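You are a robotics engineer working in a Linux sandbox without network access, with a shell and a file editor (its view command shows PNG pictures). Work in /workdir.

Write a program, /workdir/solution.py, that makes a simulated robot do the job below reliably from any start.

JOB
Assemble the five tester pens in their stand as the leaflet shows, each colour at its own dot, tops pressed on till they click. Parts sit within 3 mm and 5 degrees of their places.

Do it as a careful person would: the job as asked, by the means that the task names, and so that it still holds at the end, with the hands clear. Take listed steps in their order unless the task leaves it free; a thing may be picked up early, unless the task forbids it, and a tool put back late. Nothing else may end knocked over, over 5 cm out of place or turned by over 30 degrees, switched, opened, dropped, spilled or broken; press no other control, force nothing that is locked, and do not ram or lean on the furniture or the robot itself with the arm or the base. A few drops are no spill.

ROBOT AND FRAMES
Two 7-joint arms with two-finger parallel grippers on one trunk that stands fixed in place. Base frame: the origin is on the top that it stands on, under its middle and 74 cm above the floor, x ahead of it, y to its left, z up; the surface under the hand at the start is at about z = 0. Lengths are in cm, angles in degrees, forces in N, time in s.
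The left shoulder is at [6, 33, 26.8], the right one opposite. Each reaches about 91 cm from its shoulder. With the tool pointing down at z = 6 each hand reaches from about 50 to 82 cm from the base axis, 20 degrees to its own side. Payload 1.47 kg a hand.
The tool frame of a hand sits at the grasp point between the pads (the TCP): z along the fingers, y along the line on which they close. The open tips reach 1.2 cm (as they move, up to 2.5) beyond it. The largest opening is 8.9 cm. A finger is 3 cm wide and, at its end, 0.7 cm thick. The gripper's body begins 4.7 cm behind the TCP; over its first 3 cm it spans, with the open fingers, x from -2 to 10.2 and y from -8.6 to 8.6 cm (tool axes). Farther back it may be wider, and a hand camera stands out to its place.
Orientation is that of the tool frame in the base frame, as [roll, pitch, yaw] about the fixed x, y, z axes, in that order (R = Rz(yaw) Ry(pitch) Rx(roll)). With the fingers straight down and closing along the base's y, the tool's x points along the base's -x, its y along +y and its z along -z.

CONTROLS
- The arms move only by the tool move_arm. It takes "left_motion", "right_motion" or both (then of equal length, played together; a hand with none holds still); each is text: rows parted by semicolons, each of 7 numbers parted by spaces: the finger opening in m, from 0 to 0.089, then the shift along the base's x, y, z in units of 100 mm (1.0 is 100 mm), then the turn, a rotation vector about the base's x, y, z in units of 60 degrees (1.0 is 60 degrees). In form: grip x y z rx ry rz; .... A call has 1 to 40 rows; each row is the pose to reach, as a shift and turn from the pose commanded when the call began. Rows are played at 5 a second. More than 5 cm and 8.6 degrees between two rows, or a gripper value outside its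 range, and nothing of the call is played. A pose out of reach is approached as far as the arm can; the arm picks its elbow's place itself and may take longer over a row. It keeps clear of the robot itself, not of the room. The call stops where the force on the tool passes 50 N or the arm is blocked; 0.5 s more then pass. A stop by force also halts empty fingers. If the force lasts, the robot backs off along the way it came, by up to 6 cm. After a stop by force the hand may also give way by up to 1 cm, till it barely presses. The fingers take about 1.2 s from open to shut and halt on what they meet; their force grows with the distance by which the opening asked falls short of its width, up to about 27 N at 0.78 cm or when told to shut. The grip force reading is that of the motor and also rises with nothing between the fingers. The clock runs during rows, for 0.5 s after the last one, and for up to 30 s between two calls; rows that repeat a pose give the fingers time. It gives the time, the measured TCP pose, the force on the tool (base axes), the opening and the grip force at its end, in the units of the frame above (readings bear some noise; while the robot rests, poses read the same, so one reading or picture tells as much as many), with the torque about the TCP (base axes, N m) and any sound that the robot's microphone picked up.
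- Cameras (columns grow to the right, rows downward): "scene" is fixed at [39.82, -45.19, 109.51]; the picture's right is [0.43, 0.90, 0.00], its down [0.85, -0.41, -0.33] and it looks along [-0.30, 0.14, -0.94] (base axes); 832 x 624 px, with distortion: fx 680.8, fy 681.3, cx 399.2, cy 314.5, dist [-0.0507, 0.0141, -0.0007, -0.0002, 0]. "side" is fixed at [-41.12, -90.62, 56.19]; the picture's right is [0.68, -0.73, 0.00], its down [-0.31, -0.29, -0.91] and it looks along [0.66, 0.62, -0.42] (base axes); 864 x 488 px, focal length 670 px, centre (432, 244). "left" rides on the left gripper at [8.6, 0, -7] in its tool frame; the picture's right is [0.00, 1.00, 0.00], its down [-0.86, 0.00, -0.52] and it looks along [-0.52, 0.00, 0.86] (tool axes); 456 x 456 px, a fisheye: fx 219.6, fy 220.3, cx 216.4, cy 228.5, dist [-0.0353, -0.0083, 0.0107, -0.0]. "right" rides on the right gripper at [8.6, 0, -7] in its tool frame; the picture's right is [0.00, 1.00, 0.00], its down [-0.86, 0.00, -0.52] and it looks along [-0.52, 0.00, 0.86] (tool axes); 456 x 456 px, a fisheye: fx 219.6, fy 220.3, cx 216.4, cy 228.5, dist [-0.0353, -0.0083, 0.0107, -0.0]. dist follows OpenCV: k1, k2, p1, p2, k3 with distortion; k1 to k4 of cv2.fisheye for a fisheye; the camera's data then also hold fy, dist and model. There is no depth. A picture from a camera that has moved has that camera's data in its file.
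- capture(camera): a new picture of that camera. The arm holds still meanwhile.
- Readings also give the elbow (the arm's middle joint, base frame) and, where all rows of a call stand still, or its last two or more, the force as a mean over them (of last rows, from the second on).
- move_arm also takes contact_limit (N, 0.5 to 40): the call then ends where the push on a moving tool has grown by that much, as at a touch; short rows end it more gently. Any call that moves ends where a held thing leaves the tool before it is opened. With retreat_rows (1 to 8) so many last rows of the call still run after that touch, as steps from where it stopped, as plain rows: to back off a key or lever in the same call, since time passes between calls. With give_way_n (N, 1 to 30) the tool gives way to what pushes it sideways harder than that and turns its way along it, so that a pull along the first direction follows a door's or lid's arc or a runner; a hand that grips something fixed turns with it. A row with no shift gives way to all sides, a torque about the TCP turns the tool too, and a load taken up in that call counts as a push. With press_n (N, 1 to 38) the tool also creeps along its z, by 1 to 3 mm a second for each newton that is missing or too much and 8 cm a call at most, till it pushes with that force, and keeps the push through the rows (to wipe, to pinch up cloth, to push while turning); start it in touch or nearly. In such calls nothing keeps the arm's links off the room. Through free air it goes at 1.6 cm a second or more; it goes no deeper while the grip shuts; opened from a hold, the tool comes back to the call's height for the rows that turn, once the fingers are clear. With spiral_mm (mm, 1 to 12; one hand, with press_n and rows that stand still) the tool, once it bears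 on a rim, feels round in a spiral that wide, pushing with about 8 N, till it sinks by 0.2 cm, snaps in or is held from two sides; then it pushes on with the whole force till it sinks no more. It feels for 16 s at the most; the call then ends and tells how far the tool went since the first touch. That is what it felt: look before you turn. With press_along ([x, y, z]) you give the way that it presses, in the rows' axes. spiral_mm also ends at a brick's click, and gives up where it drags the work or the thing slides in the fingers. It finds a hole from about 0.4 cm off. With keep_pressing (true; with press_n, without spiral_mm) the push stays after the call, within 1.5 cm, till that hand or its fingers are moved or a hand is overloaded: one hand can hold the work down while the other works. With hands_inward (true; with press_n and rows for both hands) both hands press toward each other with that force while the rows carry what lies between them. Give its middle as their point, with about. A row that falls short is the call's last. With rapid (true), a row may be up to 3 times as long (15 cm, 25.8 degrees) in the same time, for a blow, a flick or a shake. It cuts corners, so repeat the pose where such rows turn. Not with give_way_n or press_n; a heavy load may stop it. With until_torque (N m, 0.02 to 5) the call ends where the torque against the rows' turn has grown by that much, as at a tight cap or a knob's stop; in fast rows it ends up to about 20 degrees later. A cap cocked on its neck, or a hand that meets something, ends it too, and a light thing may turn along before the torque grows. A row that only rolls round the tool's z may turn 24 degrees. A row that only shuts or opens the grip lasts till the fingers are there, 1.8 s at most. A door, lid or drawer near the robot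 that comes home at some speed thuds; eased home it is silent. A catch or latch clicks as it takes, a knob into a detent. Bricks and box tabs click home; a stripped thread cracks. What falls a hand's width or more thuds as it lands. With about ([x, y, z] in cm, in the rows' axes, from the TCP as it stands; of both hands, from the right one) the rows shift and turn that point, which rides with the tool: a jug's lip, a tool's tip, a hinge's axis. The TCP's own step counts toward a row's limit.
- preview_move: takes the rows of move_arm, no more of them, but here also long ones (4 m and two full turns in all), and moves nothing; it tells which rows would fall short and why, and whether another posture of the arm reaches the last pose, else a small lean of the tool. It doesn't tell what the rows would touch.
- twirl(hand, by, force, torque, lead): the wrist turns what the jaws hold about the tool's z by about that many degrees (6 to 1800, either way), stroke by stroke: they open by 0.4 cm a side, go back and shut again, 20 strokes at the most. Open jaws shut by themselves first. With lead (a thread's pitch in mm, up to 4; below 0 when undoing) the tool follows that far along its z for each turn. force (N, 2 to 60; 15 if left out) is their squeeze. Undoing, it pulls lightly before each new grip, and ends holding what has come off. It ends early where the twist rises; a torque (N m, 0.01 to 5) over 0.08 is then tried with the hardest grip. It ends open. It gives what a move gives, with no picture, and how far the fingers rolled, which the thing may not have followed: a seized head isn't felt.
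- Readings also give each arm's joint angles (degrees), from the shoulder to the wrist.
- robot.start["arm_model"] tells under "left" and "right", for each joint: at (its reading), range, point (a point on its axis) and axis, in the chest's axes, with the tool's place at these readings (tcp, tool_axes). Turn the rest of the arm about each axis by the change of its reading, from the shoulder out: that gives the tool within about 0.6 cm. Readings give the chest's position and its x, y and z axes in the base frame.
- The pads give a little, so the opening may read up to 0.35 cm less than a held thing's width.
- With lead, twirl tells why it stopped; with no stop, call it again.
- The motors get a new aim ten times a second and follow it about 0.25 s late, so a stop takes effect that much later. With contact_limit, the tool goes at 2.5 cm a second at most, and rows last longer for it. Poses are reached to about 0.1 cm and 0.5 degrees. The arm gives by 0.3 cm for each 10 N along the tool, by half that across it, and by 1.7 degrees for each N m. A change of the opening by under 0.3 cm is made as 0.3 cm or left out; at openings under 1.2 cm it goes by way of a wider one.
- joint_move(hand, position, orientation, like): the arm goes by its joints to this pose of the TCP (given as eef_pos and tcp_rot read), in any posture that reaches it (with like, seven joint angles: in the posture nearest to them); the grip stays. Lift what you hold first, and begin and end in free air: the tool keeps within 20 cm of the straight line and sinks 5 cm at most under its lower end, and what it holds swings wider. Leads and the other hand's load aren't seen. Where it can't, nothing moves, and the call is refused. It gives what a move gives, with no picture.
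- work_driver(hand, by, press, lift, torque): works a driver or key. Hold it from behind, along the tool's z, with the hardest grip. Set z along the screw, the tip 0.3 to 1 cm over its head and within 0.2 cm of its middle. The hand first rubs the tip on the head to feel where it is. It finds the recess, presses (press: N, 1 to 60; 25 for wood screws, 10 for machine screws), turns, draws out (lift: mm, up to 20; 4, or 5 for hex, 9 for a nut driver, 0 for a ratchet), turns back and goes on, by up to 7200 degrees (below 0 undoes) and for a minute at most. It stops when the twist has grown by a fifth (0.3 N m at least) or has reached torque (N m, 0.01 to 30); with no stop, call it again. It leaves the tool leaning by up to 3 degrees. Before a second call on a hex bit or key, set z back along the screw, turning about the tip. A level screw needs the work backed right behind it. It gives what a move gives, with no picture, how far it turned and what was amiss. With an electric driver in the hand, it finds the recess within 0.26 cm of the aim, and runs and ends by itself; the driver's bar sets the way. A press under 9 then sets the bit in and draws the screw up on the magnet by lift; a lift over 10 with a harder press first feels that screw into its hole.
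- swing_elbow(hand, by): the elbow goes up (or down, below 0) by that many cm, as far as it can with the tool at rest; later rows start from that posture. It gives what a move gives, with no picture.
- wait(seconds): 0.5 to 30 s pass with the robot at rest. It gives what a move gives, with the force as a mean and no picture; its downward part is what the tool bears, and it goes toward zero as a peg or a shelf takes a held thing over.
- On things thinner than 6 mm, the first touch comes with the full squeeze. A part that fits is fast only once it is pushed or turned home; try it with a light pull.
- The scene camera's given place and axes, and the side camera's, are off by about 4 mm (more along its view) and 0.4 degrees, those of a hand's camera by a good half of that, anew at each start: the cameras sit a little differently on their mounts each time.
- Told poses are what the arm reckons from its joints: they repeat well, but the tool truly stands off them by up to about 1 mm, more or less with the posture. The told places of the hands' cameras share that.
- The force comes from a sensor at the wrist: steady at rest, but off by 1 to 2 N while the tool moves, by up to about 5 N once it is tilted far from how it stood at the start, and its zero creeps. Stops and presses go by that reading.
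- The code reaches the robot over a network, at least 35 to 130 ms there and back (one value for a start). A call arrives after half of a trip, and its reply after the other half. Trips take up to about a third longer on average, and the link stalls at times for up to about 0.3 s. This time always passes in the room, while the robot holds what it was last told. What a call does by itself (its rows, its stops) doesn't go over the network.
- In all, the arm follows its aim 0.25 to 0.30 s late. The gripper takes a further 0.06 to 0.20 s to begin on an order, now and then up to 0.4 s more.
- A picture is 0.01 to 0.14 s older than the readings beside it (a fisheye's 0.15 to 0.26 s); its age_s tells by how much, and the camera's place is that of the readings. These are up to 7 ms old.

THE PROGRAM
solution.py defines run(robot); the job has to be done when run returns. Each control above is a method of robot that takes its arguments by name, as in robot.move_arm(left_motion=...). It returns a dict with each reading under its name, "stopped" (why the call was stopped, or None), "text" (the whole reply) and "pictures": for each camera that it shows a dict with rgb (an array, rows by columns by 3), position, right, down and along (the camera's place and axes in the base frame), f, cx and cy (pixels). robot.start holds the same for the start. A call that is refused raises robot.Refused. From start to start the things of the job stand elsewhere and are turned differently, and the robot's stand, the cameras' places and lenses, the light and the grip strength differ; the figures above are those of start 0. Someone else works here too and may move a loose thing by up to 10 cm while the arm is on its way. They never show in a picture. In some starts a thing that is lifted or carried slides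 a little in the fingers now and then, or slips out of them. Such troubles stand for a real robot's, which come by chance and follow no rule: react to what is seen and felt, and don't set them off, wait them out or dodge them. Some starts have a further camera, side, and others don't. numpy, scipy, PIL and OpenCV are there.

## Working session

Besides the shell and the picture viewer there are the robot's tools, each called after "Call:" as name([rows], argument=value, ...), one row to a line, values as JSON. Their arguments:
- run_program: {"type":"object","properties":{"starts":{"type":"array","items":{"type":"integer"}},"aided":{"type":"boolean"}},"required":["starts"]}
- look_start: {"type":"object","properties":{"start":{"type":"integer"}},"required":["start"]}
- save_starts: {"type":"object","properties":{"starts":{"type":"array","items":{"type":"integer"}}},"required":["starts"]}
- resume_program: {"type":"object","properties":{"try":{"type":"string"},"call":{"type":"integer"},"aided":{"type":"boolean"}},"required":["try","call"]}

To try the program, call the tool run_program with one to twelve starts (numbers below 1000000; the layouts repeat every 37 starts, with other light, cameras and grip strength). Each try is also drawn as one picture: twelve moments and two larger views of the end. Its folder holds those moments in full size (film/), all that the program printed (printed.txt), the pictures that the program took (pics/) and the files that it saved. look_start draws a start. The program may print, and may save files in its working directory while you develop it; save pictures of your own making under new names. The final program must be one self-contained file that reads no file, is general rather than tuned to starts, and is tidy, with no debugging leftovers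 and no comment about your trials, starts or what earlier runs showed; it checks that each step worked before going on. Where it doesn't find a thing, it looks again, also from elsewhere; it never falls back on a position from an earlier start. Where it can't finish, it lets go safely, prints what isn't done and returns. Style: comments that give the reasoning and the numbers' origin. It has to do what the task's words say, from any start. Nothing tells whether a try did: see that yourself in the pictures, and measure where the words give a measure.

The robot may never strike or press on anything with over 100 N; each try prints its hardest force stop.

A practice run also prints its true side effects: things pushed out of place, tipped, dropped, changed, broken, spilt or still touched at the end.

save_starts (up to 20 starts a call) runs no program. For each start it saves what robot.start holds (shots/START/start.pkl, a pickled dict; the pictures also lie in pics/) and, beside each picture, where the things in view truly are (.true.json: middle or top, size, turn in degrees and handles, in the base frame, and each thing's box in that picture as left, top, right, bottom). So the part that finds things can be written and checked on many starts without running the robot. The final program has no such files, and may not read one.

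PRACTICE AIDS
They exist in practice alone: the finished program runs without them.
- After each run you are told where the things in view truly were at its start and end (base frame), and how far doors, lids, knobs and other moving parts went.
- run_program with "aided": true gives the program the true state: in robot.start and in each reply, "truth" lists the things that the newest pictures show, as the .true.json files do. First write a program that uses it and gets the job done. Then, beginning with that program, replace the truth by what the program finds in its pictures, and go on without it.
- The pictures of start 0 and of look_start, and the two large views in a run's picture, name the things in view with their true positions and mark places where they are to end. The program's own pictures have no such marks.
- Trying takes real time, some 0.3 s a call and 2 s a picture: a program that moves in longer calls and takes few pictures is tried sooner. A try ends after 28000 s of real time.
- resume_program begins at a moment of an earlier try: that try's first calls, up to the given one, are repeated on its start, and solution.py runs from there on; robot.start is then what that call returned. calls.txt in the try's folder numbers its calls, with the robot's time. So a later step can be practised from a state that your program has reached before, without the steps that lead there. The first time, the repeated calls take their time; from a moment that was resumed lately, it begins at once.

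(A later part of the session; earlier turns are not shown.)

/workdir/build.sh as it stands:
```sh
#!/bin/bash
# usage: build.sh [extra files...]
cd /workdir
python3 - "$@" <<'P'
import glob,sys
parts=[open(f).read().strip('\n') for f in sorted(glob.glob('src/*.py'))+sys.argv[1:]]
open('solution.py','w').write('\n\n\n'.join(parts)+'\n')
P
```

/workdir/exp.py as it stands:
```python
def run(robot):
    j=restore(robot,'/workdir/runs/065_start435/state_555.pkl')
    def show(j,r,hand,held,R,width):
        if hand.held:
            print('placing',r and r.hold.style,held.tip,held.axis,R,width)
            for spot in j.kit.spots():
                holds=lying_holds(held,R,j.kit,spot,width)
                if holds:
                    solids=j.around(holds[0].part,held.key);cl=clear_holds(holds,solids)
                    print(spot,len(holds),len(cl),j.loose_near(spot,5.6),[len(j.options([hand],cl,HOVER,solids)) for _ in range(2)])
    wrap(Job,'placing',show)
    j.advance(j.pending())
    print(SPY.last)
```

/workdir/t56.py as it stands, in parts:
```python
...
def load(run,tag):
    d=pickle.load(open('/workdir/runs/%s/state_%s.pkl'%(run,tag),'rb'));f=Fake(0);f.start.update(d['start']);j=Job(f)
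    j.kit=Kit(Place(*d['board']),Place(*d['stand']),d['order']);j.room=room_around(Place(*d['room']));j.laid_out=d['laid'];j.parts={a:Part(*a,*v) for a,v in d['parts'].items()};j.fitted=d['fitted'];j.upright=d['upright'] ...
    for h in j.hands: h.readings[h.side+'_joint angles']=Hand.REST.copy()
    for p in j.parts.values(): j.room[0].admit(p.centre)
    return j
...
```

```bash
cd /workdir && cat src/85_job.py src/90_run.py; ls runs | tail -30
```

```text
# ---------------------------------------------------------------- the job

# Where to feel next for an opening that was missed, in steps along the pads (x) and across them (y). The pads centre
# a part across themselves, so most of the doubt lies along them.
PROBES = ((0, 0), (1, 0), (-1, 0), (0.5, 0.85), (-0.5, -0.85), (-0.5, 0.85), (0.5, -0.85), (2, 0), (-2, 0),
          (1.5, 0.85), (-1.5, -0.85), (-1.5, 0.85), (1.5, -0.85), (0, 1.7), (0, -1.7), (3, 0), (-3, 0))
PROBE_STEP = {'barrel': 0.5, 'refill': 0.4, 'top': 0.28}
# Where the fingertips close on a pen without and with its top: the height over the stand, and its width there.
# That is 0.9 cm down from the edge; any deeper, the thick part of a finger would meet a leaning neighbour.
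UPPER_END = {'barrel': (6.5, 1.16), 'top': (8.5, 1.3)}
# A part counts as proud from about half the height by which it can stick: a barrel 2.4 cm, a top 0.8 cm.
PROUD = {'barrel': 1.2, 'top': 0.45}
# A part is given up after so many failed steps, or after so many looks that found it sitting wrong.
PATIENCE, CHECKS = 8, 5


class Job(Handling):
    def __init__(self, robot):
        super().__init__(robot)
        self.clicked, self.confirmed, self.checks = set(), set(), collections.Counter()

    def feel(self, hand, rim, depth, step):
        """Lowers the held part from over the rim. Gives how deep its tip got and whether it touched anything."""
        hand.aim(hand.held.tip, rim + 0.6 * UP)
        reply = hand.shift(-(depth + 0.6) * UP, step=step, contact_limit=2.5)
        self.check_grip(hand)
        return rim[2] - hand.load.tip[2], bool(reply['stopped'])

    def press(self, hand, key, forces):
        """Presses down with rising force until the part clicks home. A top takes about 14 N."""
        for force in forces:
            if 'snap' not in hand.heard:
                hand.shift(np.zeros(3), rest=8, press_n=force, press_along=[0, 0, -1])
        if 'snap' in hand.heard:
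            self.clicked.add(key)
        # This takes the load off the arm, which has also given way sideways under it.
        hand.shift(0.6 * UP)

    def insert(self, hand):
        """Feels for the opening and takes the held part into it."""
        kind, colour = key = hand.held.key
        across = unit(hand.R[:, 1] * [1, 1, 0])
        steps = PROBE_STEP[kind] * np.array([np.cross(UP, across), across])
        for probe in PROBES:
            rim = self.kit.hole(colour) + RIM[kind] * UP + probe @ steps
            if kind == 'barrel':
                if self.feel(hand, rim, DEPTH[kind], 0.4)[0] > 0.9:
                    return
            elif kind == 'refill':
                # Beside the barrel the refill would come down on the stand, 7.4 cm below the rim.
                if self.feel(hand, rim, DEPTH[kind], 0.4)[0] > 8:
                    return
            else:
                depth, touched = self.feel(hand, rim, DEPTH[kind] + 0.6, 0.1)
                if touched and depth > 0.35:
                    self.press(hand, key, (15, 19))
                    # A top that slides between the pads is pushed home later. One that bears the force without
                    # a click is askew, or beside a leaning barrel with its shoulder on the rim.
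                    if key in self.clicked or rim[2] - hand.load.tip[2] > depth + 0.2:
                        return
                    break
            hand.shift((rim[2] + 0.6 - hand.load.tip[2]) * UP, step=1.5)
        self.upright.discard(colour)
        raise Trouble('the %s found no way in' % hand.held.name)

    def carry(self, hand, width):
        """Brings the held part over its place, and gives the tool's pose for it at full depth."""
        return self.visit(easiest(self.fittings(hand, hand.held, width)), 'stand with the ' + hand.held.name)[1]

    def fit(self, key, bound):
        """Takes the part and puts it in its place, unless no hold leads there at an effort below the bound."""
        kind, part = key[0], self.parts[key]
        option = self.plan(part, square_holds(part), self.on_to_stand, bound)
        if not option:
            return False
        hand, width = option.hand, option.hold.width
        self.take(option)
        goal = self.carry(hand, width)
        if not self.unmoved(self.stand_in(hand.look())):
            self.find_stand_again([hand])
            goal = self.carry(hand, width)
        hand.reach(goal.position + (DEPTH[kind] + 0.6) * UP, goal.R, contact_limit=6)
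        self.insert(hand)
        if kind == 'barrel':
            # Its shoulder catches on the hole's edge while it is gripped; it slides home between loosened pads.
            hand.set_opening(width + 0.3)
        self.let_go(hand, self.kit.fitted(*key), width + 0.8, 7)
        self.fitted.add(key)
        self.unsure.discard(key)
        if kind == 'refill':
            # It hardly shows through the barrel; the depth that it was felt to reach has to do.
            self.confirmed.add(key)
        elif kind == 'top' and key not in self.clicked:
            self.confirm(key)
        return True

    def confirm(self, key):
        """Looks whether all fitted parts of this one's kind sit right. One that stands proud or hasn't clicked is
        pushed home. A pen is stood straight if its top seems off by half of the 0.3 cm allowed; a little more is
        put down to the camera each time that this has been done. Little shows of a barrel in its hole, so where
        the pictures don't tell, the fingers feel for it."""
        keys = [other for other in PARTS if other[0] == key[0] and other in self.fitted]
        self.checks.update(set(keys) - self.confirmed)
        views, top = self.pen_views(), key[0] == 'top'
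        if len(views) < 2:
            self.find_stand_again()
            raise Trouble('the pens do not show plainly')
        self.confirmed.difference_update(keys)
        for key, offset in [(key, self.off_seat(key, views)) for key in keys]:
            proud = offset is not None and (offset[2] > PROUD[key[0]] or top and key not in self.clicked)
            askew = offset is None or top and (proud or np.hypot(*offset[:2]) > 0.11 + 0.04 * self.checks[key])
            if proud:
                self.push_home(key)
            if askew:
                self.straighten(key)
            if not (askew if top else proud):
                self.confirmed.add(key)
        return True

    def from_above(self, colour, height, sides, opening):
        """Brings a hand over a pen, for its fingertips to come straight down to that height over the stand."""
        position = self.kit.hole(colour) + (height + finger_reach(opening)) * UP
        holds = [Hold(None, position, tool_axes(-UP, side), opening, opening, 0) for side in sides]
        return self.visit(easiest(self.options(self.hands, holds, 5, self.obstacles(*pen(colour)))), colour + ' pen')

    def push_home(self, key):
        """Presses a part into its seat with the shut fingertips, for when it stuck or slid between the pads."""
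        kind, colour = key
        hand, hold = self.from_above(colour, SEAT[kind] + SHAPES[kind][-1][1] + 2.5, heading(np.arange(4) * 90), 0)
        hand.heard = ''
        self.lower(hand, hold)
        if hand.shift(-2.8 * UP, step=0.2, contact_limit=2.5)['stopped']:
            self.press(hand, key, (16, 22) if kind == 'top' else (5,))
        hand.shift(5 * UP)

    def straighten(self, key):
        """A barrel may lean by 5 degrees in its hole, 0.8 cm at the rim, and is too clear to see which way.
        Closing the fingers on its rim or its top, across the row and then along it, stands it up."""
        kind, colour = key
        height, width = UPPER_END[kind]
        for side in self.kit.stand.axes.T[1::-1]:
            hand, hold = self.from_above(colour, height, (side, -side), width + 2.1)
            self.lower(hand, hold, short=0.55)
            hand.set_opening(width - 0.4)
            found = hand.width > width - 0.25
            hand.set_opening(width + 1)
            hand.shift(5 * UP)
            if not found:
                if not self.find_stand_again():
                    for record in (self.fitted, self.confirmed, self.clicked):
                        record.discard(key)
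                    del self.parts[key]
                    self.last_seen.pop(key, None)
                raise Trouble('the fingers missed the %s %s' % key[::-1])
        self.upright.add(colour)
        return True

    def recover(self):
        """Gets the hands clear and empty. What a hand holds goes back where it was or else to a free spot; for a top
        that lay, perhaps propped on something, the free spot is better."""
        for hand in self.hands:
            if hand.position[2] < 20:
                hand.shift(min(20 - hand.position[2], HOVER) * UP, contact_limit=8)
            lay = hand.held and hand.held.kind == 'top' and not self.taken.part.upright
            for release in ((self.lay_down, self.put_back) if lay else (self.put_back, self.lay_down)) * 2:
                try:
                    self.check_grip(hand)
                    if hand.held:
                        release(hand)
                except Trouble as trouble:
                    print('Setback:', trouble)

    def pending(self):
        """The parts to fit, or else to check, next: all barrels, then all refills, then all tops, as the leaflet
        has it. The row is filled from its right end, where the barrels' holds leave the least choice."""
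        colours = self.kit.order[::-1]
        for kind in SHAPES:
            keys = [(kind, colour) for colour in colours]
            unchecked = self.fitted - self.confirmed if kind in UPPER_END else ()
            todo = ([key for key in keys if key not in self.fitted and self.setbacks[key] < PATIENCE]
                    or [key for key in keys if key in unchecked and self.checks[key] < CHECKS])
            if todo:
                return sorted(todo, key=lambda key: int(self.setbacks[key]))
            colours = [key[1] for key in keys if key in self.fitted]
        return []

    def steps(self, todo):
        """What could be done next, in order of preference. Parts that can be taken as they lie go first, which
        makes room for the rest."""
        if todo[0] in self.fitted:
            yield self.confirm, todo[0]
        if self.doubtful:
            yield lambda key: self.review() or True, todo[0]
        for key in sorted(todo[::-1], key=lambda key: int(self.setbacks[key])):
            if key[0] != 'barrel' and key[1] not in self.upright:
                yield lambda key: self.straighten(('barrel', key[1])), key
        for key in todo:
            if key in self.unsure or key not in self.parts:
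                yield lambda key: self.inspect(key) or True, key
        sure_fit, any_fit, sure_move, any_move = (functools.partial(step, bound=bound)
                                                  for step in (self.fit, self.move_out) for bound in (9, 30))
        pad_sweep, edge_sweep = (functools.partial(self.sweep, poses=poses) for poses in (pad_pushes, edge_pushes))
        near, far = (functools.partial(self.slide_board, within=cm, pushes=n) for cm, n in ((15, 1), (24, 3)))
        # Tops lie about at the start, and other parts after a mishap; only these stand to gain from being moved first.
        # Each part makes its pen taller, so it waits while another one lies at the foot of that pen.
        awkward = [key for key in todo if key not in self.laid_out
                   and (key[0] == 'top' or self.setbacks[key] >= 1 and not self.parts[key].upright)]
        ready = [key for key in todo if set(todo).intersection(self.loose_near(self.kit.hole(key[1]), 7)) <= {key}]
        for step, keys in ((any_fit, [key for key in ready if key not in awkward]), (sure_fit, ready),
                           (sure_move, awkward), (near, awkward), (pad_sweep, awkward), (any_fit, ready),
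                           (any_move, awkward), (edge_sweep, awkward), (far, awkward),
                           (any_fit, todo), (any_move, todo), (far, todo)):
            yield from ((step, key) for key in keys)

    def advance(self, todo):
        for step, key in self.steps(todo):
            self.aimed, self.prospects = [], {}
            try:
                if step(key):
                    self.setbacks[key] += 0.25 * (key not in self.fitted and bool(self.aimed))
                    return
            except Trouble as trouble:
                print('Setback:', trouble)
                self.setbacks[key] += 1
                self.shunned += self.aimed
                self.unsure.add(key)
                self.laid_out.discard(key)
                self.recover()
                return
        self.setbacks.update(todo * 2)
        self.unsure.update(todo)

    def work(self):
        for _ in range(3):
            try:
                self.survey()
            except Trouble as trouble:
                print('Setback:', trouble)
            else:
                while self.pending():
                    self.advance(self.pending())
                return

    def leave(self):
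        """Opens the fingers low over the table if a part could not be set down, and draws both arms back."""
        for hand in self.hands:
            if hand.held:
                hand.shift(-min(hand.position[2], 24) * UP, step=0.7, contact_limit=2.5)
                self.let_go(hand, hand.load, hand.width + 1, HOVER)
            if not hand.parked:
                hand.travel(Hand.REST, self.obstacles())
def run(robot):
    job = Job(robot)
    for stage in (job.work, job.leave):
        try:
            stage()
        except Exception as trouble:  # Whatever went wrong, the hands still have to let go and draw back.
            print('Stopped:', trouble)
    missing = ['%s %s' % key[::-1] for key in PARTS if key not in job.confirmed]
    print('Not known to sit right: ' + ', '.join(missing) if missing else 'All five pens are assembled.')
065_start426
065_start432
065_start435
065_start439
065_start440
066_start435
067_start518
067_start519
067_start521
067_start522
067_start523
067_start524
067_start527
067_start528
067_start529
067_start531
067_start532
067_start533
068_start573
068_start575
068_start576
068_start577
068_start578
068_start579
068_start581
068_start582
068_start584
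068_start585
068_start586
068_start589
```

```bash
cd /workdir && ls runs/068_start584 runs/068_start584/film; ls runs/068_start584/pics | wc -l; cat runs/068_start584/printed.txt; wc -l runs/068_start584/calls.txt; head -5 runs/068_start584/calls.txt | cut -c1-250; cat dbg.py | head -120
```

```text
runs/068_start584:
calls.txt
film
film.png
pics
printed.txt
solution.py

runs/068_start584/film:
00_0s.png
01_49s.png
02_104s.png
03_166s.png
04_259s.png
05_401s.png
06_556s.png
07_729s.png
08_898s.png
09_1108s.png
10_1365s.png
11_1676s.png
430
Setback: the blue top is not to be seen
Setback: the blue top is not to be seen
Setback: the blue top is not to be seen
Setback: the fingers missed the black top
Not known to sit right: blue top
1135 runs/068_start584/calls.txt
1 1.0 s move_arm
2 3.3 s joint_move
3 5.4 s joint_move
4 6.7 s joint_move
5 7.8 s wait
import pickle,time,traceback,inspect
np.set_printoptions(precision=2,suppress=True,linewidth=170)
class Spy:
    def __init__(s,r): s.r=r; s.start=r.start; s.Refused=r.Refused; s.log=[]; s.n=0; s.truth={}; s.v=False; s.last=None; s.all=[]
    def __getattr__(s,name):
        def f(**k):
            s.n+=1
            try: L=getattr(s.r,name)(**k)
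            except s.r.Refused as e:
                h=[h for h in JOB.hands if h.side==k.get('hand')]
                s.all.append('#%d REFUSED %s %s'%(s.n,np.round(k.get('like',0)),e));print('  #%d'%s.n,'REFUSED',k.get('hand'),'' if h else str(e)[:150]);raise
            if name=='capture': s.truth={t['name'].replace('pen ','').replace('bare ',''):t for t in L.get('truth',[])}
            elif name!='wait':
                h=k.get('hand') or ('left' if 'left_motion' in k else 'right')
                ex=[l for l in L['text'].split('\n') if not l.startswith(('left_','right_','chest','time','head','left joints','right joints'))]
                s.last=' '.join(map(str,['  #%d'%s.n,name[:4],h[0],L[h+'_eef_pos'],'F',L[h+'_force'],'w',L[h+'_width'],[e[:110] for e in ex]]))
                s.all.append(s.last+' '+inspect.stack()[2].function+' '+inspect.stack()[3].function+' '+str(L[h+'_joint angles']))
                if name=='joint_move' and np.abs(np.array(L[h+'_joint angles'])-k['like']).max()>25: print('  #%d other posture'%s.n,np.round(k['like']),np.round(L[h+'_joint angles']))
                if s.v or [l for l in ex if l!='heard: snap' and 'changed by as much' not in l]: print(s.last)
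            return L
        return f
def wrap(cls,name,after=None,before=None):
    old=getattr(cls,name)
    def f(self,*a,**k):
        if before: before(self,*a,**k)
        r=old(self,*a,**k)
        if after: after(self,r,*a,**k)
        return r
    setattr(cls,name,f)
def off(part):
    t=SPY.truth.get(part.name)
    return '?' if t is None else '%s tilt %d'%(np.array(t['centre'])-part.centre,t['tilt'])
def on_look(hand,view):
    tag=inspect.stack()[2].function
    SPY.log.append(dict(n=SPY.n,tag=tag,side=hand.side,picture=view.picture,position=hand.position,R=hand.R,width=hand.width,mount=hand.mount,white=hand.white,truth=SPY.truth,held=hand.held and (hand.held.key,hand.held.tip,hand.held.axis),
       parts={k:(p.tip,p.axis) for k,p in JOB.parts.items()},cur=CUR[0],order=JOB.kit and JOB.kit.order,kit=JOB.kit and (JOB.kit.board.origin.copy(),JOB.kit.board.yaw,JOB.kit.stand.origin.copy(),JOB.kit.stand.yaw)))
    if hand.held:
        t=SPY.truth.get(hand.held.name)
        if t:
            e=(np.array(t['centre'])-hand.load.centre)@hand.R
            if np.linalg.norm(e)>.33 or abs(t['tilt']-np.degrees(np.arccos(abs(hand.load.axis[2]))))>3 and abs(t['tilt']-90)>6: print('  #%d'%SPY.n,'HELD off',hand.held.name,e,'tilt',t['tilt'])
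    for k in JOB.fitted:
        p=JOB.parts[k];t=SPY.truth.get(p.name)
        if t and k[0]=='top' and not JOB.doubtful:
            bad=t['tilt']>1 or np.linalg.norm(np.array(t['centre'])-p.centre)>.33
            if bad!=(k in BAD): BAD.symmetric_difference_update([k]);print('  #%d'%SPY.n,'LEANS' if bad else 'straight',p.name,off(p))
CUR=[None];BAD=set();BEFORE={}
def on_take(job,o,**k):
    p=o.hold.part;CUR[0]=p.key;t=SPY.truth.get(p.name)
    if p.kind!='barrel' and not p.upright and (p.kind!='top' or o.effort>9 or t and np.linalg.norm(t['centre']-p.centre)>.3): print('#%d'%SPY.n,'take',*p.key,o.hand.side[0],np.array(o.hold.style),'c%.1f/%.0f'%(o.hold.cost,o.effort),'op %.1f'%o.hold.opening,off(p))
def on_glance(j,r,hand,p):
    t=SPY.truth.get(p.name)
    if r is None or t and np.linalg.norm(t['centre']-r.centre)>.3: print('  #%d GLANCE'%SPY.n,p.name,r and r.centre-p.centre,off(r or p))
def on_update(j,r,views,keys,*_):
    for k in keys:
        a,b=BEFORE.get(k),j.parts.get(k)
        if a and b is None: print('  #%d LOST'%SPY.n,*k)
        elif a and len(BEFORE)>5 and SPY.truth.get(b.name) and np.linalg.norm(SPY.truth[b.name]['centre']-b.centre)>.35: print('  #%d WRONG'%SPY.n,*k,off(b))
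def on_off(j,r,k,views):
    t=SPY.truth.get('%s %s'%k[::-1]);tr=t and np.array(t['centre'])-j.kit.fitted(*k).centre
    if (r is None or abs(r[2])>.3 or np.linalg.norm(r[:2])>.15) if k[0]=='top' else (r is not None and r[2]>.8 or len(views)<3): print('  #%d seat'%SPY.n,*k,len(views),r,'true',tr)
def on_advance(j,todo):
    dump(j,todo[0][0])
    if todo[0][0]=='top' or sum(j.setbacks.values())>=1: dump(j,str(SPY.n))
def hooks():
    wrap(Hand,'look',on_look);wrap(Job,'take',before=on_take);wrap(Job,'glance',on_glance)
    wrap(Job,'feel',lambda j,r,*a:FEEL.append('%.2f%s'%(r[0],'*' if r[1] else '')))
    wrap(Job,'insert',lambda j,r,*a:len(FEEL)>1 and print('  #%d feel'%SPY.n,CUR[0],*FEEL),lambda *a:FEEL.clear())
    wrap(Job,'press',lambda j,r,h,k,*a:k in j.clicked or print('  #%d NO SNAP'%SPY.n,CUR[0],*FEEL))
    wrap(Job,'survey',lambda j,r:len(j.parts)<15 and print('#%d'%SPY.n,'survey misses',[k for k in PARTS if k not in j.parts]))
    #wrap(Job,'find_stand_again',lambda j,r,*a:j.doubtful and print('  STAND',j.kit.stand.origin,'%.1f'%j.kit.stand.yaw,'board',j.kit.board.origin,'%.1f'%j.kit.board.yaw))
    wrap(Job,'off_seat',on_off)
    wrap(Job,'straighten',before=lambda j,k:k[0]=='top' and print('  #%d straighten'%SPY.n,*k))
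    for n in ('search','push_home'): wrap(Job,n,before=lambda j,k,n=n:print('  #%d'%SPY.n,n,*k))
    wrap(Job,'update',on_update,lambda j,*a:(BEFORE.clear(),BEFORE.update(j.parts)))
    wrap(Job,'advance',before=on_advance)
    wrap(Job,'inspect_height',lambda j,r,k:(j.parts[k] is not BEFORE.get('h')) and print('  #%d PROPPED'%SPY.n,*k,BEFORE['h'].centre,j.parts[k].centre,off(j.parts[k])),lambda j,k:BEFORE.update(h=j.parts[k]))
    wrap(Job,'push',lambda j,r,o,way,f:print('#%d'%SPY.n,'push',o.hand.side[0],np.array(o.hold.style),way[:2],'f',f,'c%.1f'%o.cost,'gone %.1f'%r))
    wrap(Job,'recover',before=lambda j:print(SPY.last[:90]))
    wrap(Job,'review',lambda j,r:print('  #%d review'%SPY.n,'stand',j.kit.stand.origin,'%.1f'%j.kit.stand.yaw,'board',j.kit.board.origin,'%.1f'%j.kit.board.yaw))
DUMPED=set()
def dump(j,tag):
    if tag in DUMPED: return
    DUMPED.add(tag)
    k=j.kit
    pickle.dump(dict(n=SPY.n,laid=j.laid_out,room=(j.room[0].zones[2].centre+39.7*j.room[0].zones[2].axes[:,0],bearing(j.room[0].zones[2].axes[:,0])),board=(k.board.origin,k.board.yaw),stand=(k.stand.origin,k.stand.yaw),order=k.order,parts={a:(p.tip,p.axis) for a,p in j.parts.items()},fitted=j.fitted,confirmed=j.confirmed,clicked=j.clicked,upright=j.upright,unsure=j.unsure,slid=j.slides,home=j.board_home,sob=(j.stand_on_board.origin,j.stand_on_board.yaw),doubtful=j.doubtful,last_seen=j.last_seen,
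      hands=[(h.mount,h.white,h.opening) for h in j.hands],start={a:SPY.start[a] for a in ('arm_model','chest position')}),open('state_%s.pkl'%tag,'wb'))
def restore(robot,path):
    global SPY,JOB
    d=pickle.load(open(path,'rb'));SPY=Spy(robot);SPY.n=d['n'];SPY.start=dict(robot.start,**d['start']);hooks();j=JOB=Job(SPY)
    j.kit=Kit(Place(*d['board']),Place(*d['stand']),d['order']);j.room=room_around(Place(*d.get('room',d['board'])));j.laid_out=d.get('laid',set());j.parts={a:Part(*a,*v) for a,v in d['parts'].items()};j.fitted=d['fitted'];j.upright=d['upright'];j.confirmed=d.get('confirmed',{k for k in j.fitted if k[0]!='top'});j.clicked=d.get('clicked',set(j.fitted));j.unsure=d.get('unsure',set(j.parts)-j.fitted);j.slides=int(d.get('slid',0));j.board_home=d.get('home',d['board'][0]);j.stand_on_board=Place(*d.get('sob',d['stand']));j.doubtful=d.get('doubtful',False);j.last_seen=d.get('last_seen',{})
    for h,(m,w,o) in zip(j.hands,d['hands']): h.mount,h.white,h.opening=m,w,o
    for p in j.parts.values(): j.room[0].admit(p.centre)
    return j
def finish(f):
    try: f()
    except Exception: print(traceback.format_exc()[-900:])
    try: JOB.leave()
    except Exception: print(traceback.format_exc()[-500:])
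    print('END missing',[k for k in PARTS if k not in JOB.confirmed],'n',SPY.n,'cpu %d'%time.process_time())
    pickle.dump(SPY.log,open('log.pkl','wb'));open('all.txt','w').write('\n'.join(SPY.all))
FEEL=[]
def run(robot):
    global SPY,JOB
    SPY=Spy(robot);hooks();JOB=Job(SPY)
    finish(JOB.work)
```

View /workdir/runs/068_start584/film.png

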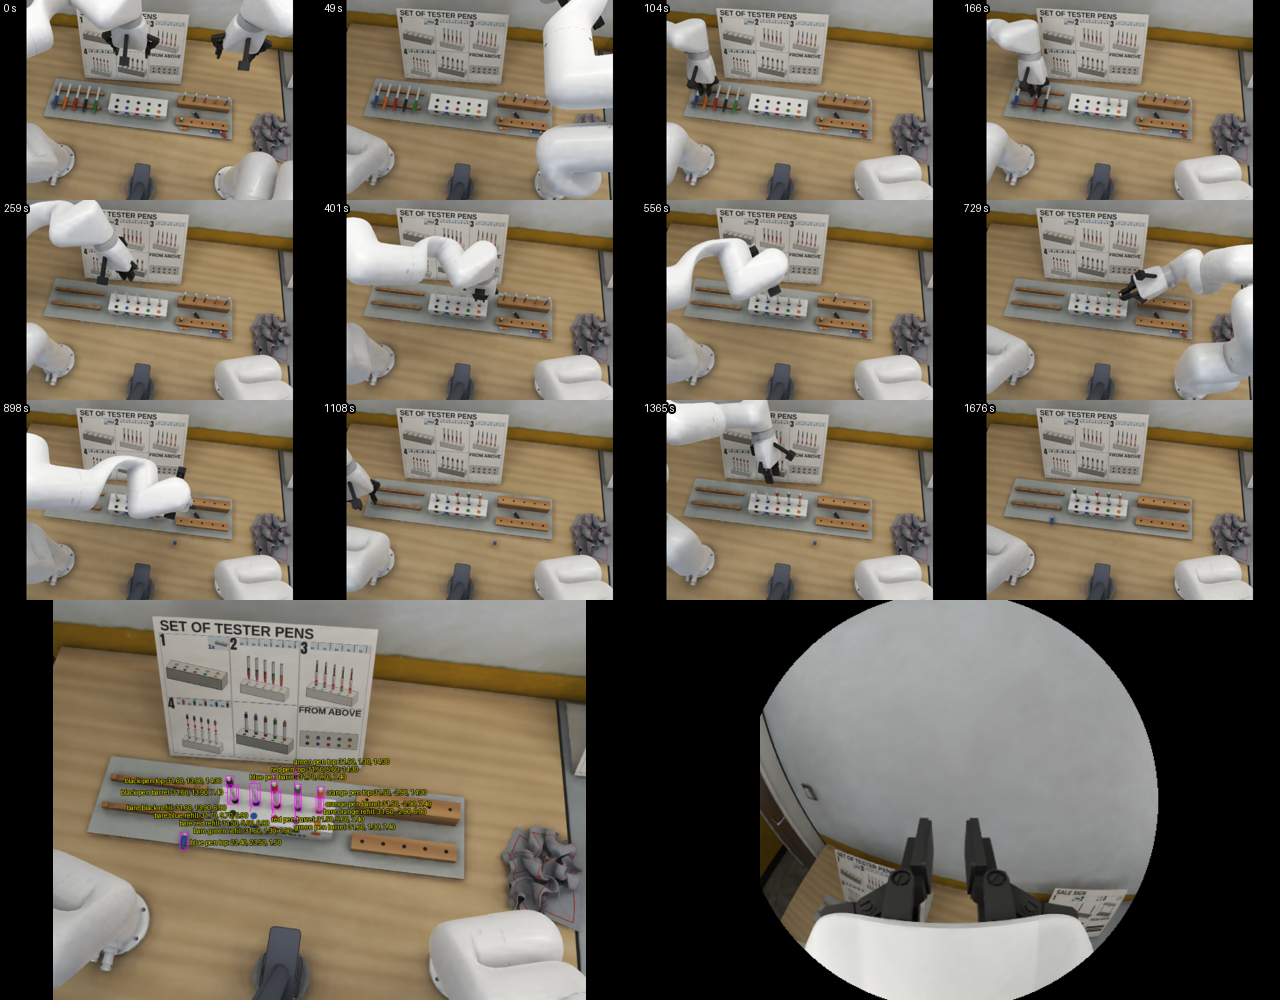

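```bash
cd /workdir && cat off.py; cat t56.py; ls runs/068_start584/pics | head -8; cat runs/068_start584/pics/$(ls runs/068_start584/pics | grep json | sed -n 30p); python3 - <<'E'
import json,glob,numpy as np
for f in sorted(glob.glob('runs/068_start584/pics/*.json'))[30:125]:
    d=json.load(open(f)); p=np.array(d['position']); a=np.array(d['along'])
    print(f.split('/')[-1][:-5],np.round(p,0),end=' | ')
E
```

```text
import pickle,time,glob,sys
for f in sorted(glob.glob('/workdir/src/*.py')): exec(compile(open(f).read(),f,'exec'))
np.set_printoptions(precision=2,suppress=True,linewidth=170)
class Fake:
    class Refused(Exception): pass
    def __init__(s,i): s.start=pickle.load(open(f'/workdir/shots/{i}/start.pkl','rb'))
def mk(robot):
    rd=dict(robot.start);L=Hand(robot,'left',rd);R=Hand(robot,'right',rd);L.other=R;R.other=L;return L,R
from off import *
def load(run,tag):
    d=pickle.load(open('/workdir/runs/%s/state_%s.pkl'%(run,tag),'rb'));f=Fake(0);f.start.update(d['start']);j=Job(f)
    j.kit=Kit(Place(*d['board']),Place(*d['stand']),d['order']);j.room=room_around(Place(*d['room']));j.laid_out=d['laid'];j.parts={a:Part(*a,*v) for a,v in d['parts'].items()};j.fitted=d['fitted'];j.upright=d['upright'];j.board_home=d['home']
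    for h in j.hands: h.readings[h.side+'_joint angles']=Hand.REST.copy()
    for p in j.parts.values(): j.room[0].admit(p.centre)
    return j
if __name__=='__main__':
    j=load('049_start142',656);p=j.parts['top','blue'];print(p.centre,p.axis,j.kit.stand.origin)
    solids=j.around(p,p.key)
    for g in by_style(square_holds(p)):
        h=g[0];cl=clear_holds([h],solids)
        st=standing_holds(h.held,j.kit.hole('blue')+6.6*UP,h.width);so=j.obstacles(p.key,*j.fitted.intersection(pen('blue')));c2=clear_holds(st,so)
        print(h.style,len(cl),len(c2),[(hd.side,len(j.options([hd],cl,HOVER,solids)),len(j.fittings(hd,h.held,h.width))) for hd in j.hands])
000_left.json
000_left.png
000_right.json
000_right.png
000_scene.json
000_scene.png
000_side.json
000_side.png
{"position": [31.35, -21.55, 24.98], "right": [-0.5005, 0.8657, -0.0002], "down": [0.8411, 0.4864, 0.2363], "along": [0.2047, 0.1181, -0.9717], "f": 219.6, "cx": 216.4, "cy": 228.5, "fy": 220.3, "dist": [-0.0353, -0.0083, 0.0107, -0.0], "model": "fisheye", "age_s": 0.236}1031_left [ 31. -33.  25.] | 1035_left [ 31. -18.  20.] | 1039_left [ 40. -18.  19.] | 1054_left [ 18. -11.  19.] | 1059_left [15. -9. 21.] | 1068_left [20.  9. 17.] | 1071_left [23.  5. 31.] | 107_left [29. 23. 23.] | 1082_left [19.  5. 28.] | 1085_left [27. 14. 30.] | 1089_left [27. -3. 30.] | 1100_left [23.  5. 31.] | 1102_left [23.  5. 31.] | 1106_left [ 28. -21.  26.] | 1109_left [ 32. -23.  27.] | 1112_left [ 18. -23.  27.] | 1115_left [32. -9. 27.] | 1120_left [26. 11. 20.] | 1123_left [35. 12. 20.] | 1127_left [18. 11. 20.] | 1135_right [15. 12. 17.] | 1155_right [18.  6. 19.] | 1158_right [20. -4. 19.] | 1162_right [17. 14. 19.] | 1167_right [14.  4. 21.] | 116_left [20. -3. 14.] | 1176_right [20. 14. 15.] | 1180_right [23.  5. 31.]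 | 1191_right [19.  6. 28.] | 1194_right [27. 14. 30.] | 1198_right [27. -3. 30.] | 129_left [29. 31. 23.] | 139_left [19.  7. 14.] | 152_left [29. 40. 23.] | 161_left [19.  8. 14.] | 176_left [29. 27. 23.] | 185_left [20.  9. 14.] | 198_left [19.  5. 28.] | 202_left [27. 14. 30.] | 206_left [27. -3. 30.] | 294_left [ 44. -27.  28.] | 305_left [40. -4. 37.] | 308_left [23.  5. 31.] | 319_left [42. -6. 28.] | 329_left [36.  9. 37.] | 332_left [23.  5. 31.] | 344_left [ 43. -16.  28.] | 352_left [37. 12. 37.] | 355_left [23.  5. 31.] | 369_left [ 39. -31.  30.] | 381_left [36. 11. 39.] | 384_left [23.  5. 31.] | 395_left [ 43. -12.  28.] | 405_left [37. 21. 37.] | 410_left [23.  5. 31.] | 422_left [ 25. -14.  20.] | 425_left [ 24. -29.  20.] | 428_left [ 25. -26.  20.] | 431_left [ 31. -18.  20.] | 435_left [ 36. -10.  21.] | 444_left [39.  5. 29.] | 447_left [23.  5. 31.] | 458_left [ 25. -14.  20.] | 463_left [ 32. -14.  19.] | 477_left [ 18. -11.  19.] | 486_right [18.  1. 14.] | 494_right [34. -8. 31.] | 498_right [23.  6. 31.] | 516_left [ 32. -27.  19.] | 532_left [ 18. -11.  19.] | 536_left [ 25. -26.  20.] | 541_left [ 16. -15.  21.] | 555_left [21.  0. 15.] | 559_left [23.  5. 31.] | 574_left [ 33. -26.  18.] | 589_left [ 18. -11.  19.] | 592_left [23.  5. 31.] | 595_left [ 18. -11.  26.] | 598_left [18. -9. 27.] | 601_left [ 18. -23.  27.] | 605_left [32. -9. 27.] | 608_left [18.  5. 27.] | 611_left [ 32. -23.  27.] | 616_left [32.  5. 27.] | 620_left [ 26. -37.  25.] | 623_left [ 32. -37.  27.] | 627_left [18. 19. 27.] | 630_left [32. 19. 27.] | 633_left [18. 33. 27.] | 636_left [32. 33. 27.] | 639_left [18. 47. 27.] | 642_left [32. 47. 27.] | 647_left [ 10. -11.  23.] | 650_left [23. -9. 24.] | 653_left [ 23. -23.  24.] | 
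```

```bash
cd /workdir && cat > t100.py <<'E'
import sys,glob,cv2,numpy as np
run=sys.argv[1];ims=[]
for n in sys.argv[2:]:
    f=glob.glob('runs/%s/pics/%03d_*.png'%(run,int(n)))[0]
    im=cv2.imread(f);cv2.putText(im,n,(5,20),0,.7,(0,255,255),2);ims.append(im)
while len(ims)%3: ims.append(np.zeros_like(ims[0]))
cv2.imwrite('v/a.png',np.vstack([np.hstack(ims[i:i+3]) for i in range(0,len(ims),3)]))
E
python3 t100.py 068_start584 463 477 532 589 595 1054 1059 1068 1135; python3 - <<'E'
import json,glob,numpy as np
fs=sorted(glob.glob('/workdir/runs/068_start584/pics/*.json'),key=lambda f:int(f.split('/')[-1].split('_')[0]))
for f in fs:
    n=int(f.split('/')[-1].split('_')[0])
    if n>1000:
        d=json.load(open(f)); print(f.split('/')[-1][:-5],np.round(d['position'],0),end=' | ')
E
```

```text
1002_left [39. 19. 25.] | 1005_left [39. 33. 25.] | 1008_left [39. 47. 25.] | 1012_left [23.  5. 31.] | 1015_left [31. 36. 25.] | 1018_left [31. 26. 25.] | 1022_left [31.  5. 25.] | 1025_left [ 31. -12.  25.] | 1028_left [ 31. -22.  25.] | 1031_left [ 31. -33.  25.] | 1035_left [ 31. -18.  20.] | 1039_left [ 40. -18.  19.] | 1054_left [ 18. -11.  19.] | 1059_left [15. -9. 21.] | 1068_left [20.  9. 17.] | 1071_left [23.  5. 31.] | 1082_left [19.  5. 28.] | 1085_left [27. 14. 30.] | 1089_left [27. -3. 30.] | 1100_left [23.  5. 31.] | 1102_left [23.  5. 31.] | 1106_left [ 28. -21.  26.] | 1109_left [ 32. -23.  27.] | 1112_left [ 18. -23.  27.] | 1115_left [32. -9. 27.] | 1120_left [26. 11. 20.] | 1123_left [35. 12. 20.] | 1127_left [18. 11. 20.] | 1135_right [15. 12. 17.] | 1155_right [18.  6. 19.] | 1158_right [20. -4. 19.] | 1162_right [17. 14. 19.] | 1167_right [14.  4. 21.] | 1176_right [20. 14. 15.] | 1180_right [23.  5. 31.] | 1191_right [19.  6. 28.] | 1194_right [27. 14.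 30.] | 1198_right [27. -3. 30.] | 
```

View /workdir/v/a.png

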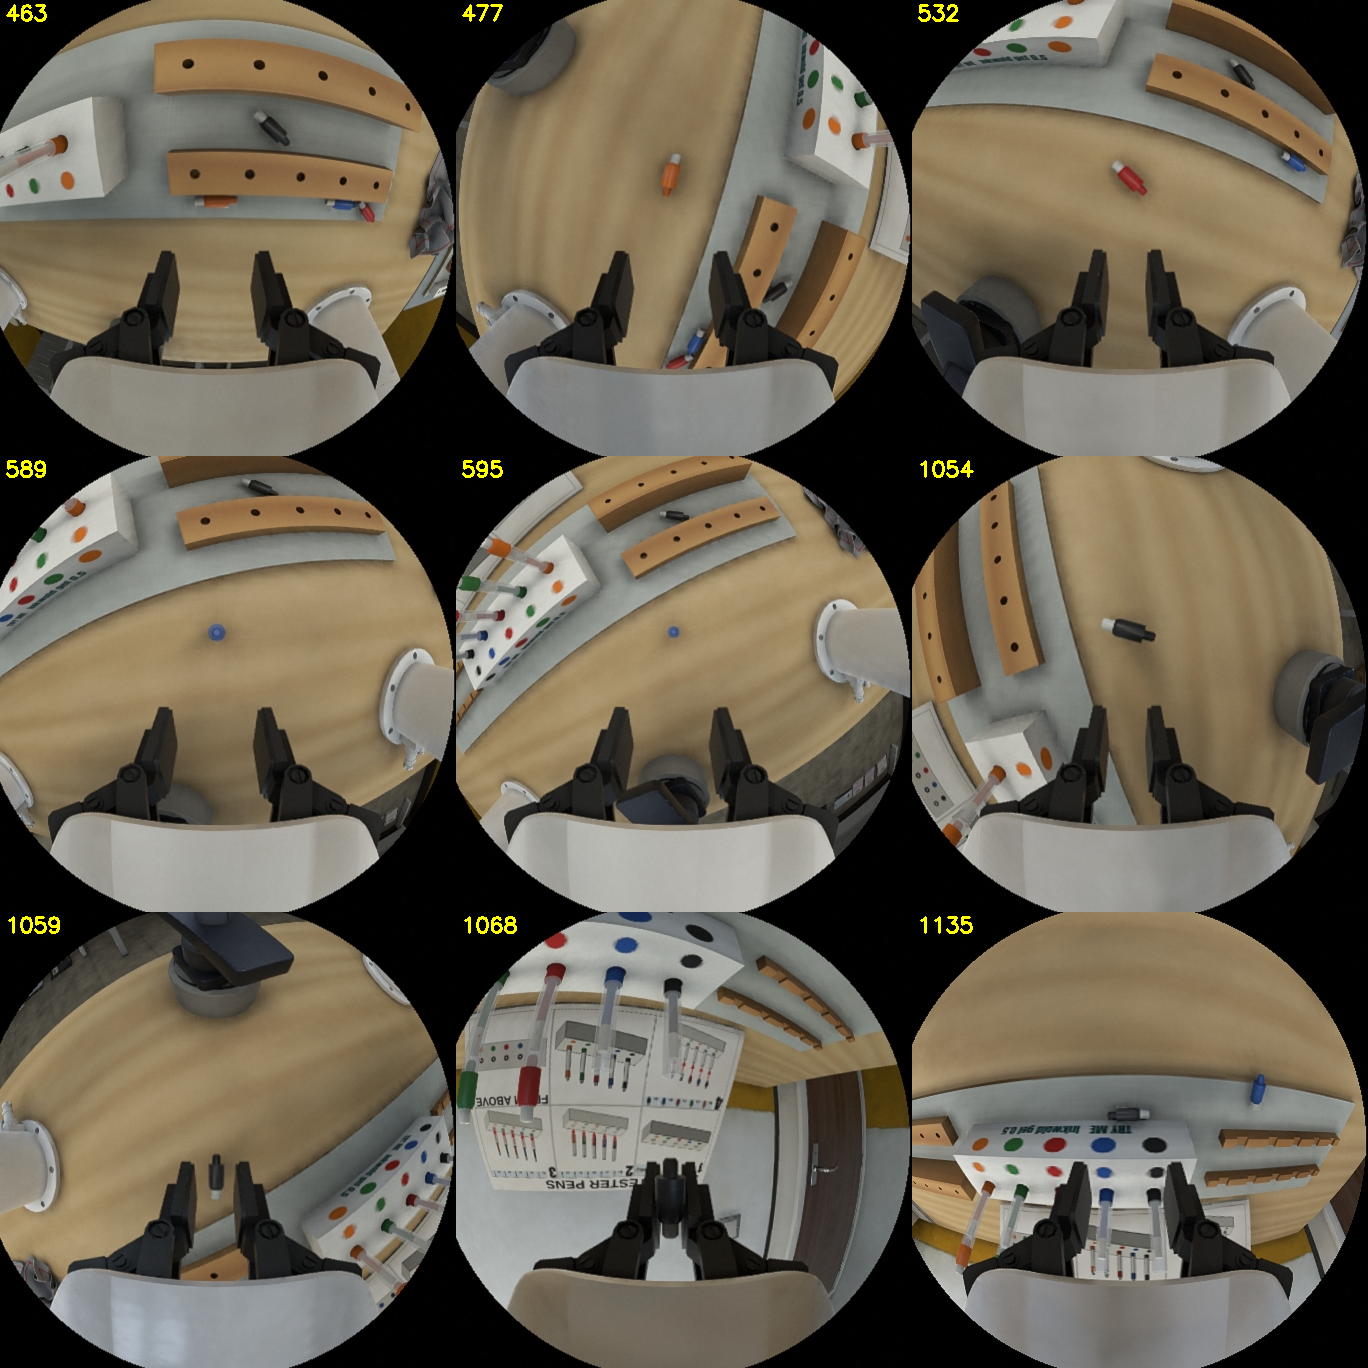

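```bash
cd /workdir && cat runs/068_start577/printed.txt; cat runs/068_start573/printed.txt; cat > t101.py <<'E'
import json,glob,numpy as np,sys
run,a,b=sys.argv[1],int(sys.argv[2]),int(sys.argv[3])
fs=sorted(glob.glob('/workdir/runs/%s/pics/*.json'%run),key=lambda f:int(f.split('/')[-1].split('_')[0]))
for f in fs:
    n=int(f.split('/')[-1].split('_')[0])
    if a<=n<=b:
        d=json.load(open(f)); print(f.split('/')[-1][:-5],np.round(d['position'],0),end=' | ')
E
python3 t101.py 068_start577 400 700; echo; python3 t101.py 068_start573 560 2000; cat res.sh inj.py
```

```text
Setback: the left arm was stopped on its way
Setback: the blue top slipped from the fingers
Setback: the blue top is not to be seen
Setback: the blue top is not to be seen
Setback: the blue top is not to be seen
Not known to sit right: blue top
Setback: the fingers closed to 0.4 cm on the red top
All five pens are assembled.
401_left [23.  5. 31.] | 412_left [ 30. -31.  20.] | 415_left [ 25. -26.  20.] | 418_left [ 25. -20.  20.] | 422_left [ 36. -16.  21.] | 430_left [39.  1. 29.] | 434_left [23.  5. 31.] | 446_left [ 25. -20.  20.] | 450_left [ 36. -10.  21.] | 460_left [37.  8. 29.] | 463_left [23.  5. 31.] | 476_left [ 38. -35.  19.] | 493_left [ 18. -11.  19.] | 501_left [22. -4. 18.] | 511_left [23.  8. 12.] | 516_left [23.  5. 31.] | 533_left [ 32. -26.  19.] | 542_left [ 25. -20.  20.] | 546_left [23.  5. 31.] | 549_left [ 24. -24.  26.] | 553_left [ 18. -22.  27.] | 556_left [ 32. -23.  27.] | 559_left [ 26. -36.  25.] | 562_left [ 32. -36.  27.] | 566_left [18. -9. 27.] | 570_left [32. -9. 27.] | 573_left [18.  5. 27.] | 576_left [32.  6. 27.] | 579_left [18. 19. 27.] | 582_left [32. 19. 27.] | 586_left [18. 33. 27.] | 589_left [32. 33. 27.] | 593_left [18. 47. 27.] | 596_left [32. 47.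 27.] | 601_left [ 24. -24.  26.] | 604_left [ 23. -22.  24.] | 607_left [ 23. -36.  24.] | 611_left [23. -9. 24.] | 616_left [23.  5. 24.] | 619_left [23. 19. 24.] | 623_left [23. 33. 24.] | 626_left [23. 47. 24.] | 631_left [ 31. -24.  24.] | 634_left [ 39. -23.  25.] | 637_left [ 39. -36.  25.] | 640_left [39. -9. 25.] | 644_left [39.  5. 25.] | 647_left [39. 19. 25.] | 650_left [39. 33. 25.] | 653_left [39. 47. 25.] | 658_left [23.  5. 31.] | 661_left [31. 36. 25.] | 664_left [31. 26. 25.] | 671_left [31.  6. 25.] | 674_left [ 31. -12.  25.] | 677_left [ 31. -21.  25.] | 680_left [ 31. -32.  25.] | 683_left [ 25. -20.  20.] | 687_left [23.  5. 31.] | 690_left [ 24. -24.  26.] | 693_left [ 18. -23.  27.] | 696_left [ 32. -23.  27.] | 699_left [ 26. -36.  26.] | 
568_right [27. -1. 29.] | 573_right [ 18. -14.  31.] | 595_right [ 18. -39.  19.] | 613_right [ 16. -57.  19.] | 622_right [ 13. -59.  21.] | 631_right [32.  5. 17.] | 635_right [ 18. -14.  31.] | 651_right [ 14. -15.  28.] | 654_right [22. -6. 30.] | 657_right [ 22. -23.  30.] | 675_right [ 14. -15.  28.] | 678_right [22. -6. 30.] | 682_right [ 22. -23.  30.] | 701_right [ 14. -15.  28.] | 704_right [22. -6. 30.] | 707_right [ 22. -23.  30.] | #!/bin/bash
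# res.sh run tag : build a program that resumes from a dumped state
cat > exp.py <<P
def run(robot):
    j=restore(robot,'/workdir/runs/$1/state_$2.pkl')
    def f():
        while j.pending(): j.advance(j.pending())
    finish(f)
P
./build.sh dbg.py exp.py
python3 -c "import pickle;print(pickle.load(open('/workdir/runs/$1/state_$2.pkl','rb'))['n'])"
RNG=np.random.default_rng();DROP={'barrel':RNG.integers(1,6),'refill':RNG.integers(1,6)};LEGS=[None]
def inj_take(j,r,o,**k):
    kind=o.hold.part.kind
    if kind in DROP:
        DROP[kind]-=1
        if DROP[kind]==0: LEGS[0]=1
def inj_step(h,q):
    if LEGS[0] and h.held:
        OLD(h,h.q+RNG.uniform(.1,.9)*(q-h.q));drop(h)
OLD=Hand.joint_step
def drop(h):
    LEGS[0]=None;o=h.opening;print('#%d DROP'%SPY.n,h.held.name,h.load.centre);h.set_opening(h.width+.8);h.set_opening(o);raise Trouble('dropped')
def inj_ins(j,h):
    if LEGS[0]: drop(h)
def found(j,r,k):
    t=SPY.truth.get('%s %s'%k[::-1]);print('  found',*k,j.parts[k].centre,j.parts[k].axis,t and (t['centre'],t['tilt']))
wrap(Job,'take',inj_take);wrap(Hand,'joint_step',before=inj_step);wrap(Job,'insert',before=inj_ins);wrap(Job,'search',found)
wrap(Job,'take',before=lambda j,o,**k:o.hold.part.kind!='top' and j.setbacks[o.hold.part.key]>=1 and print('#%d take'%SPY.n,o.hold.part.name,o.hand.side[0],np.array(o.hold.style),k,off(o.hold.part)))
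_p=Job.pending
Job.pending=lambda j:[k for k in _p(j) if k[0]!='top']
```

View /workdir/runs/068_start577/film.png

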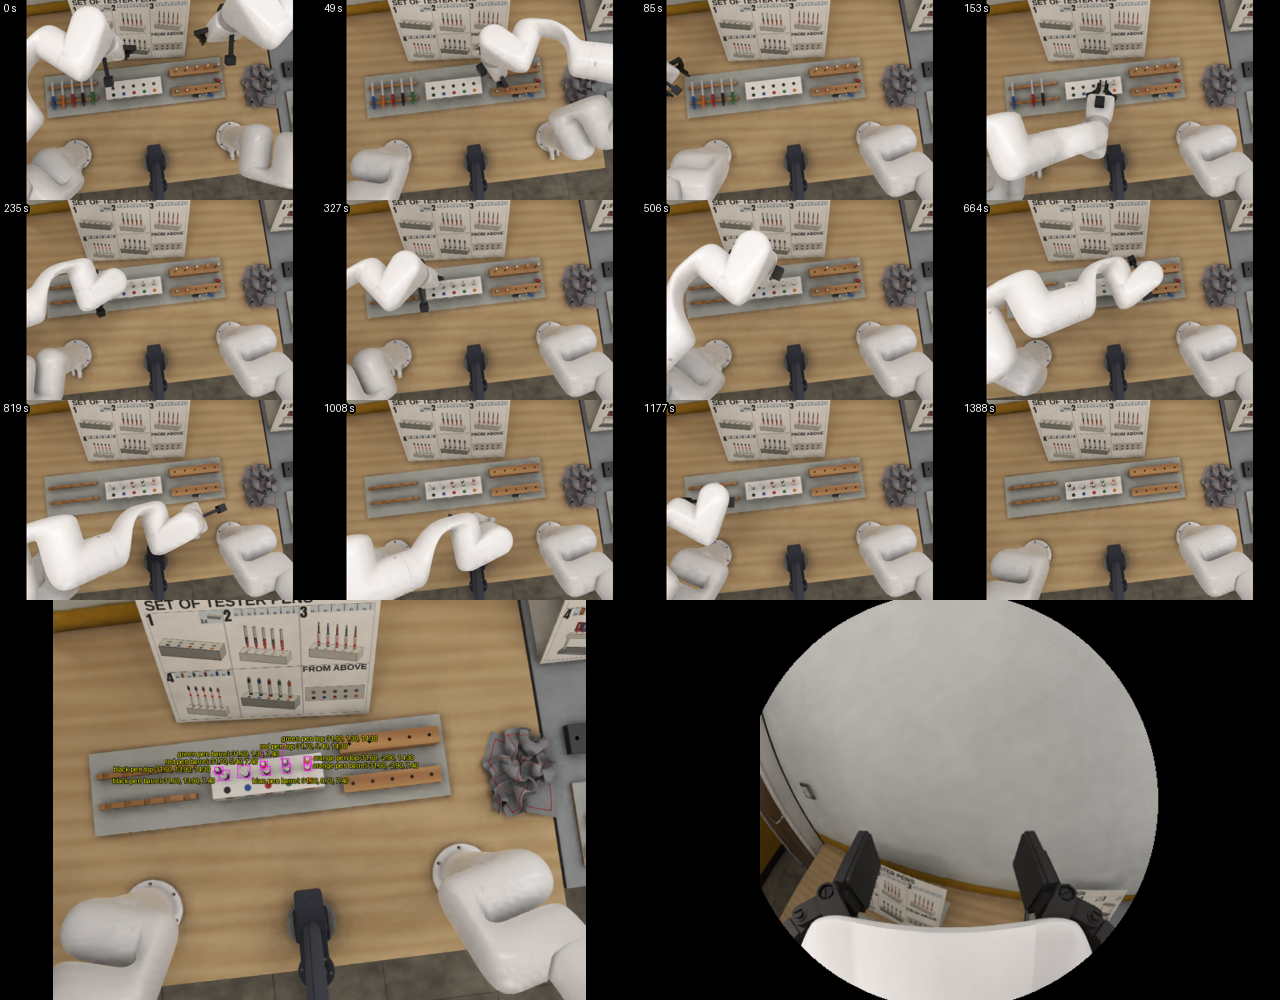

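```bash
cd /workdir && head -30 runs/068_start577/calls.txt | tr '\n' ';'; echo; sed -n 495,520p runs/068_start577/calls.txt | tr '\n' ';'; python3 t100.py 068_start577 533 542 553; cp v/a.png v/b.png; python3 t100.py 068_start573 701 704 707; python3 -c "
import cv2,numpy as np
cv2.imwrite('v/a.png',np.vstack([cv2.imread('v/b.png'),cv2.imread('v/a.png')]))"
```

```text
1 1.2 s move_arm;2 2.2 s move_arm;3 4.4 s joint_move;4 6.5 s joint_move;5 7.7 s joint_move;6 8.8 s wait;7 8.8 s capture;8 10.2 s joint_move;9 11.2 s wait;10 11.3 s capture;11 14.8 s joint_move;12 15.9 s wait;13 15.9 s capture;14 18.1 s joint_move;15 20.2 s joint_move;16 23.1 s joint_move;17 24.1 s wait;18 24.2 s capture;19 26.4 s joint_move;20 27.6 s joint_move;21 28.7 s wait;22 28.7 s capture;23 30.4 s joint_move;24 31.9 s joint_move;25 33.0 s wait;26 33.0 s capture;27 37.5 s joint_move;28 38.5 s wait;29 38.7 s capture;30 39.9 s joint_move;
495 816.1 s joint_move;496 817.2 s wait;497 817.2 s capture;498 818.7 s joint_move;499 819.7 s wait;500 819.8 s capture;501 821.9 s joint_move;502 822.9 s wait;503 823.0 s capture;504 825.6 s joint_move;505 826.6 s wait;506 826.7 s capture;507 828.1 s joint_move;508 829.1 s wait;509 829.2 s capture;510 831.7 s joint_move;511 833.1 s joint_move;512 834.2 s wait;513 834.2 s capture;514 837.3 s joint_move;515 839.3 s joint_move;516 840.4 s wait;517 840.4 s capture;518 842.5 s joint_move;519 843.5 s wait;520 843.6 s capture;
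```

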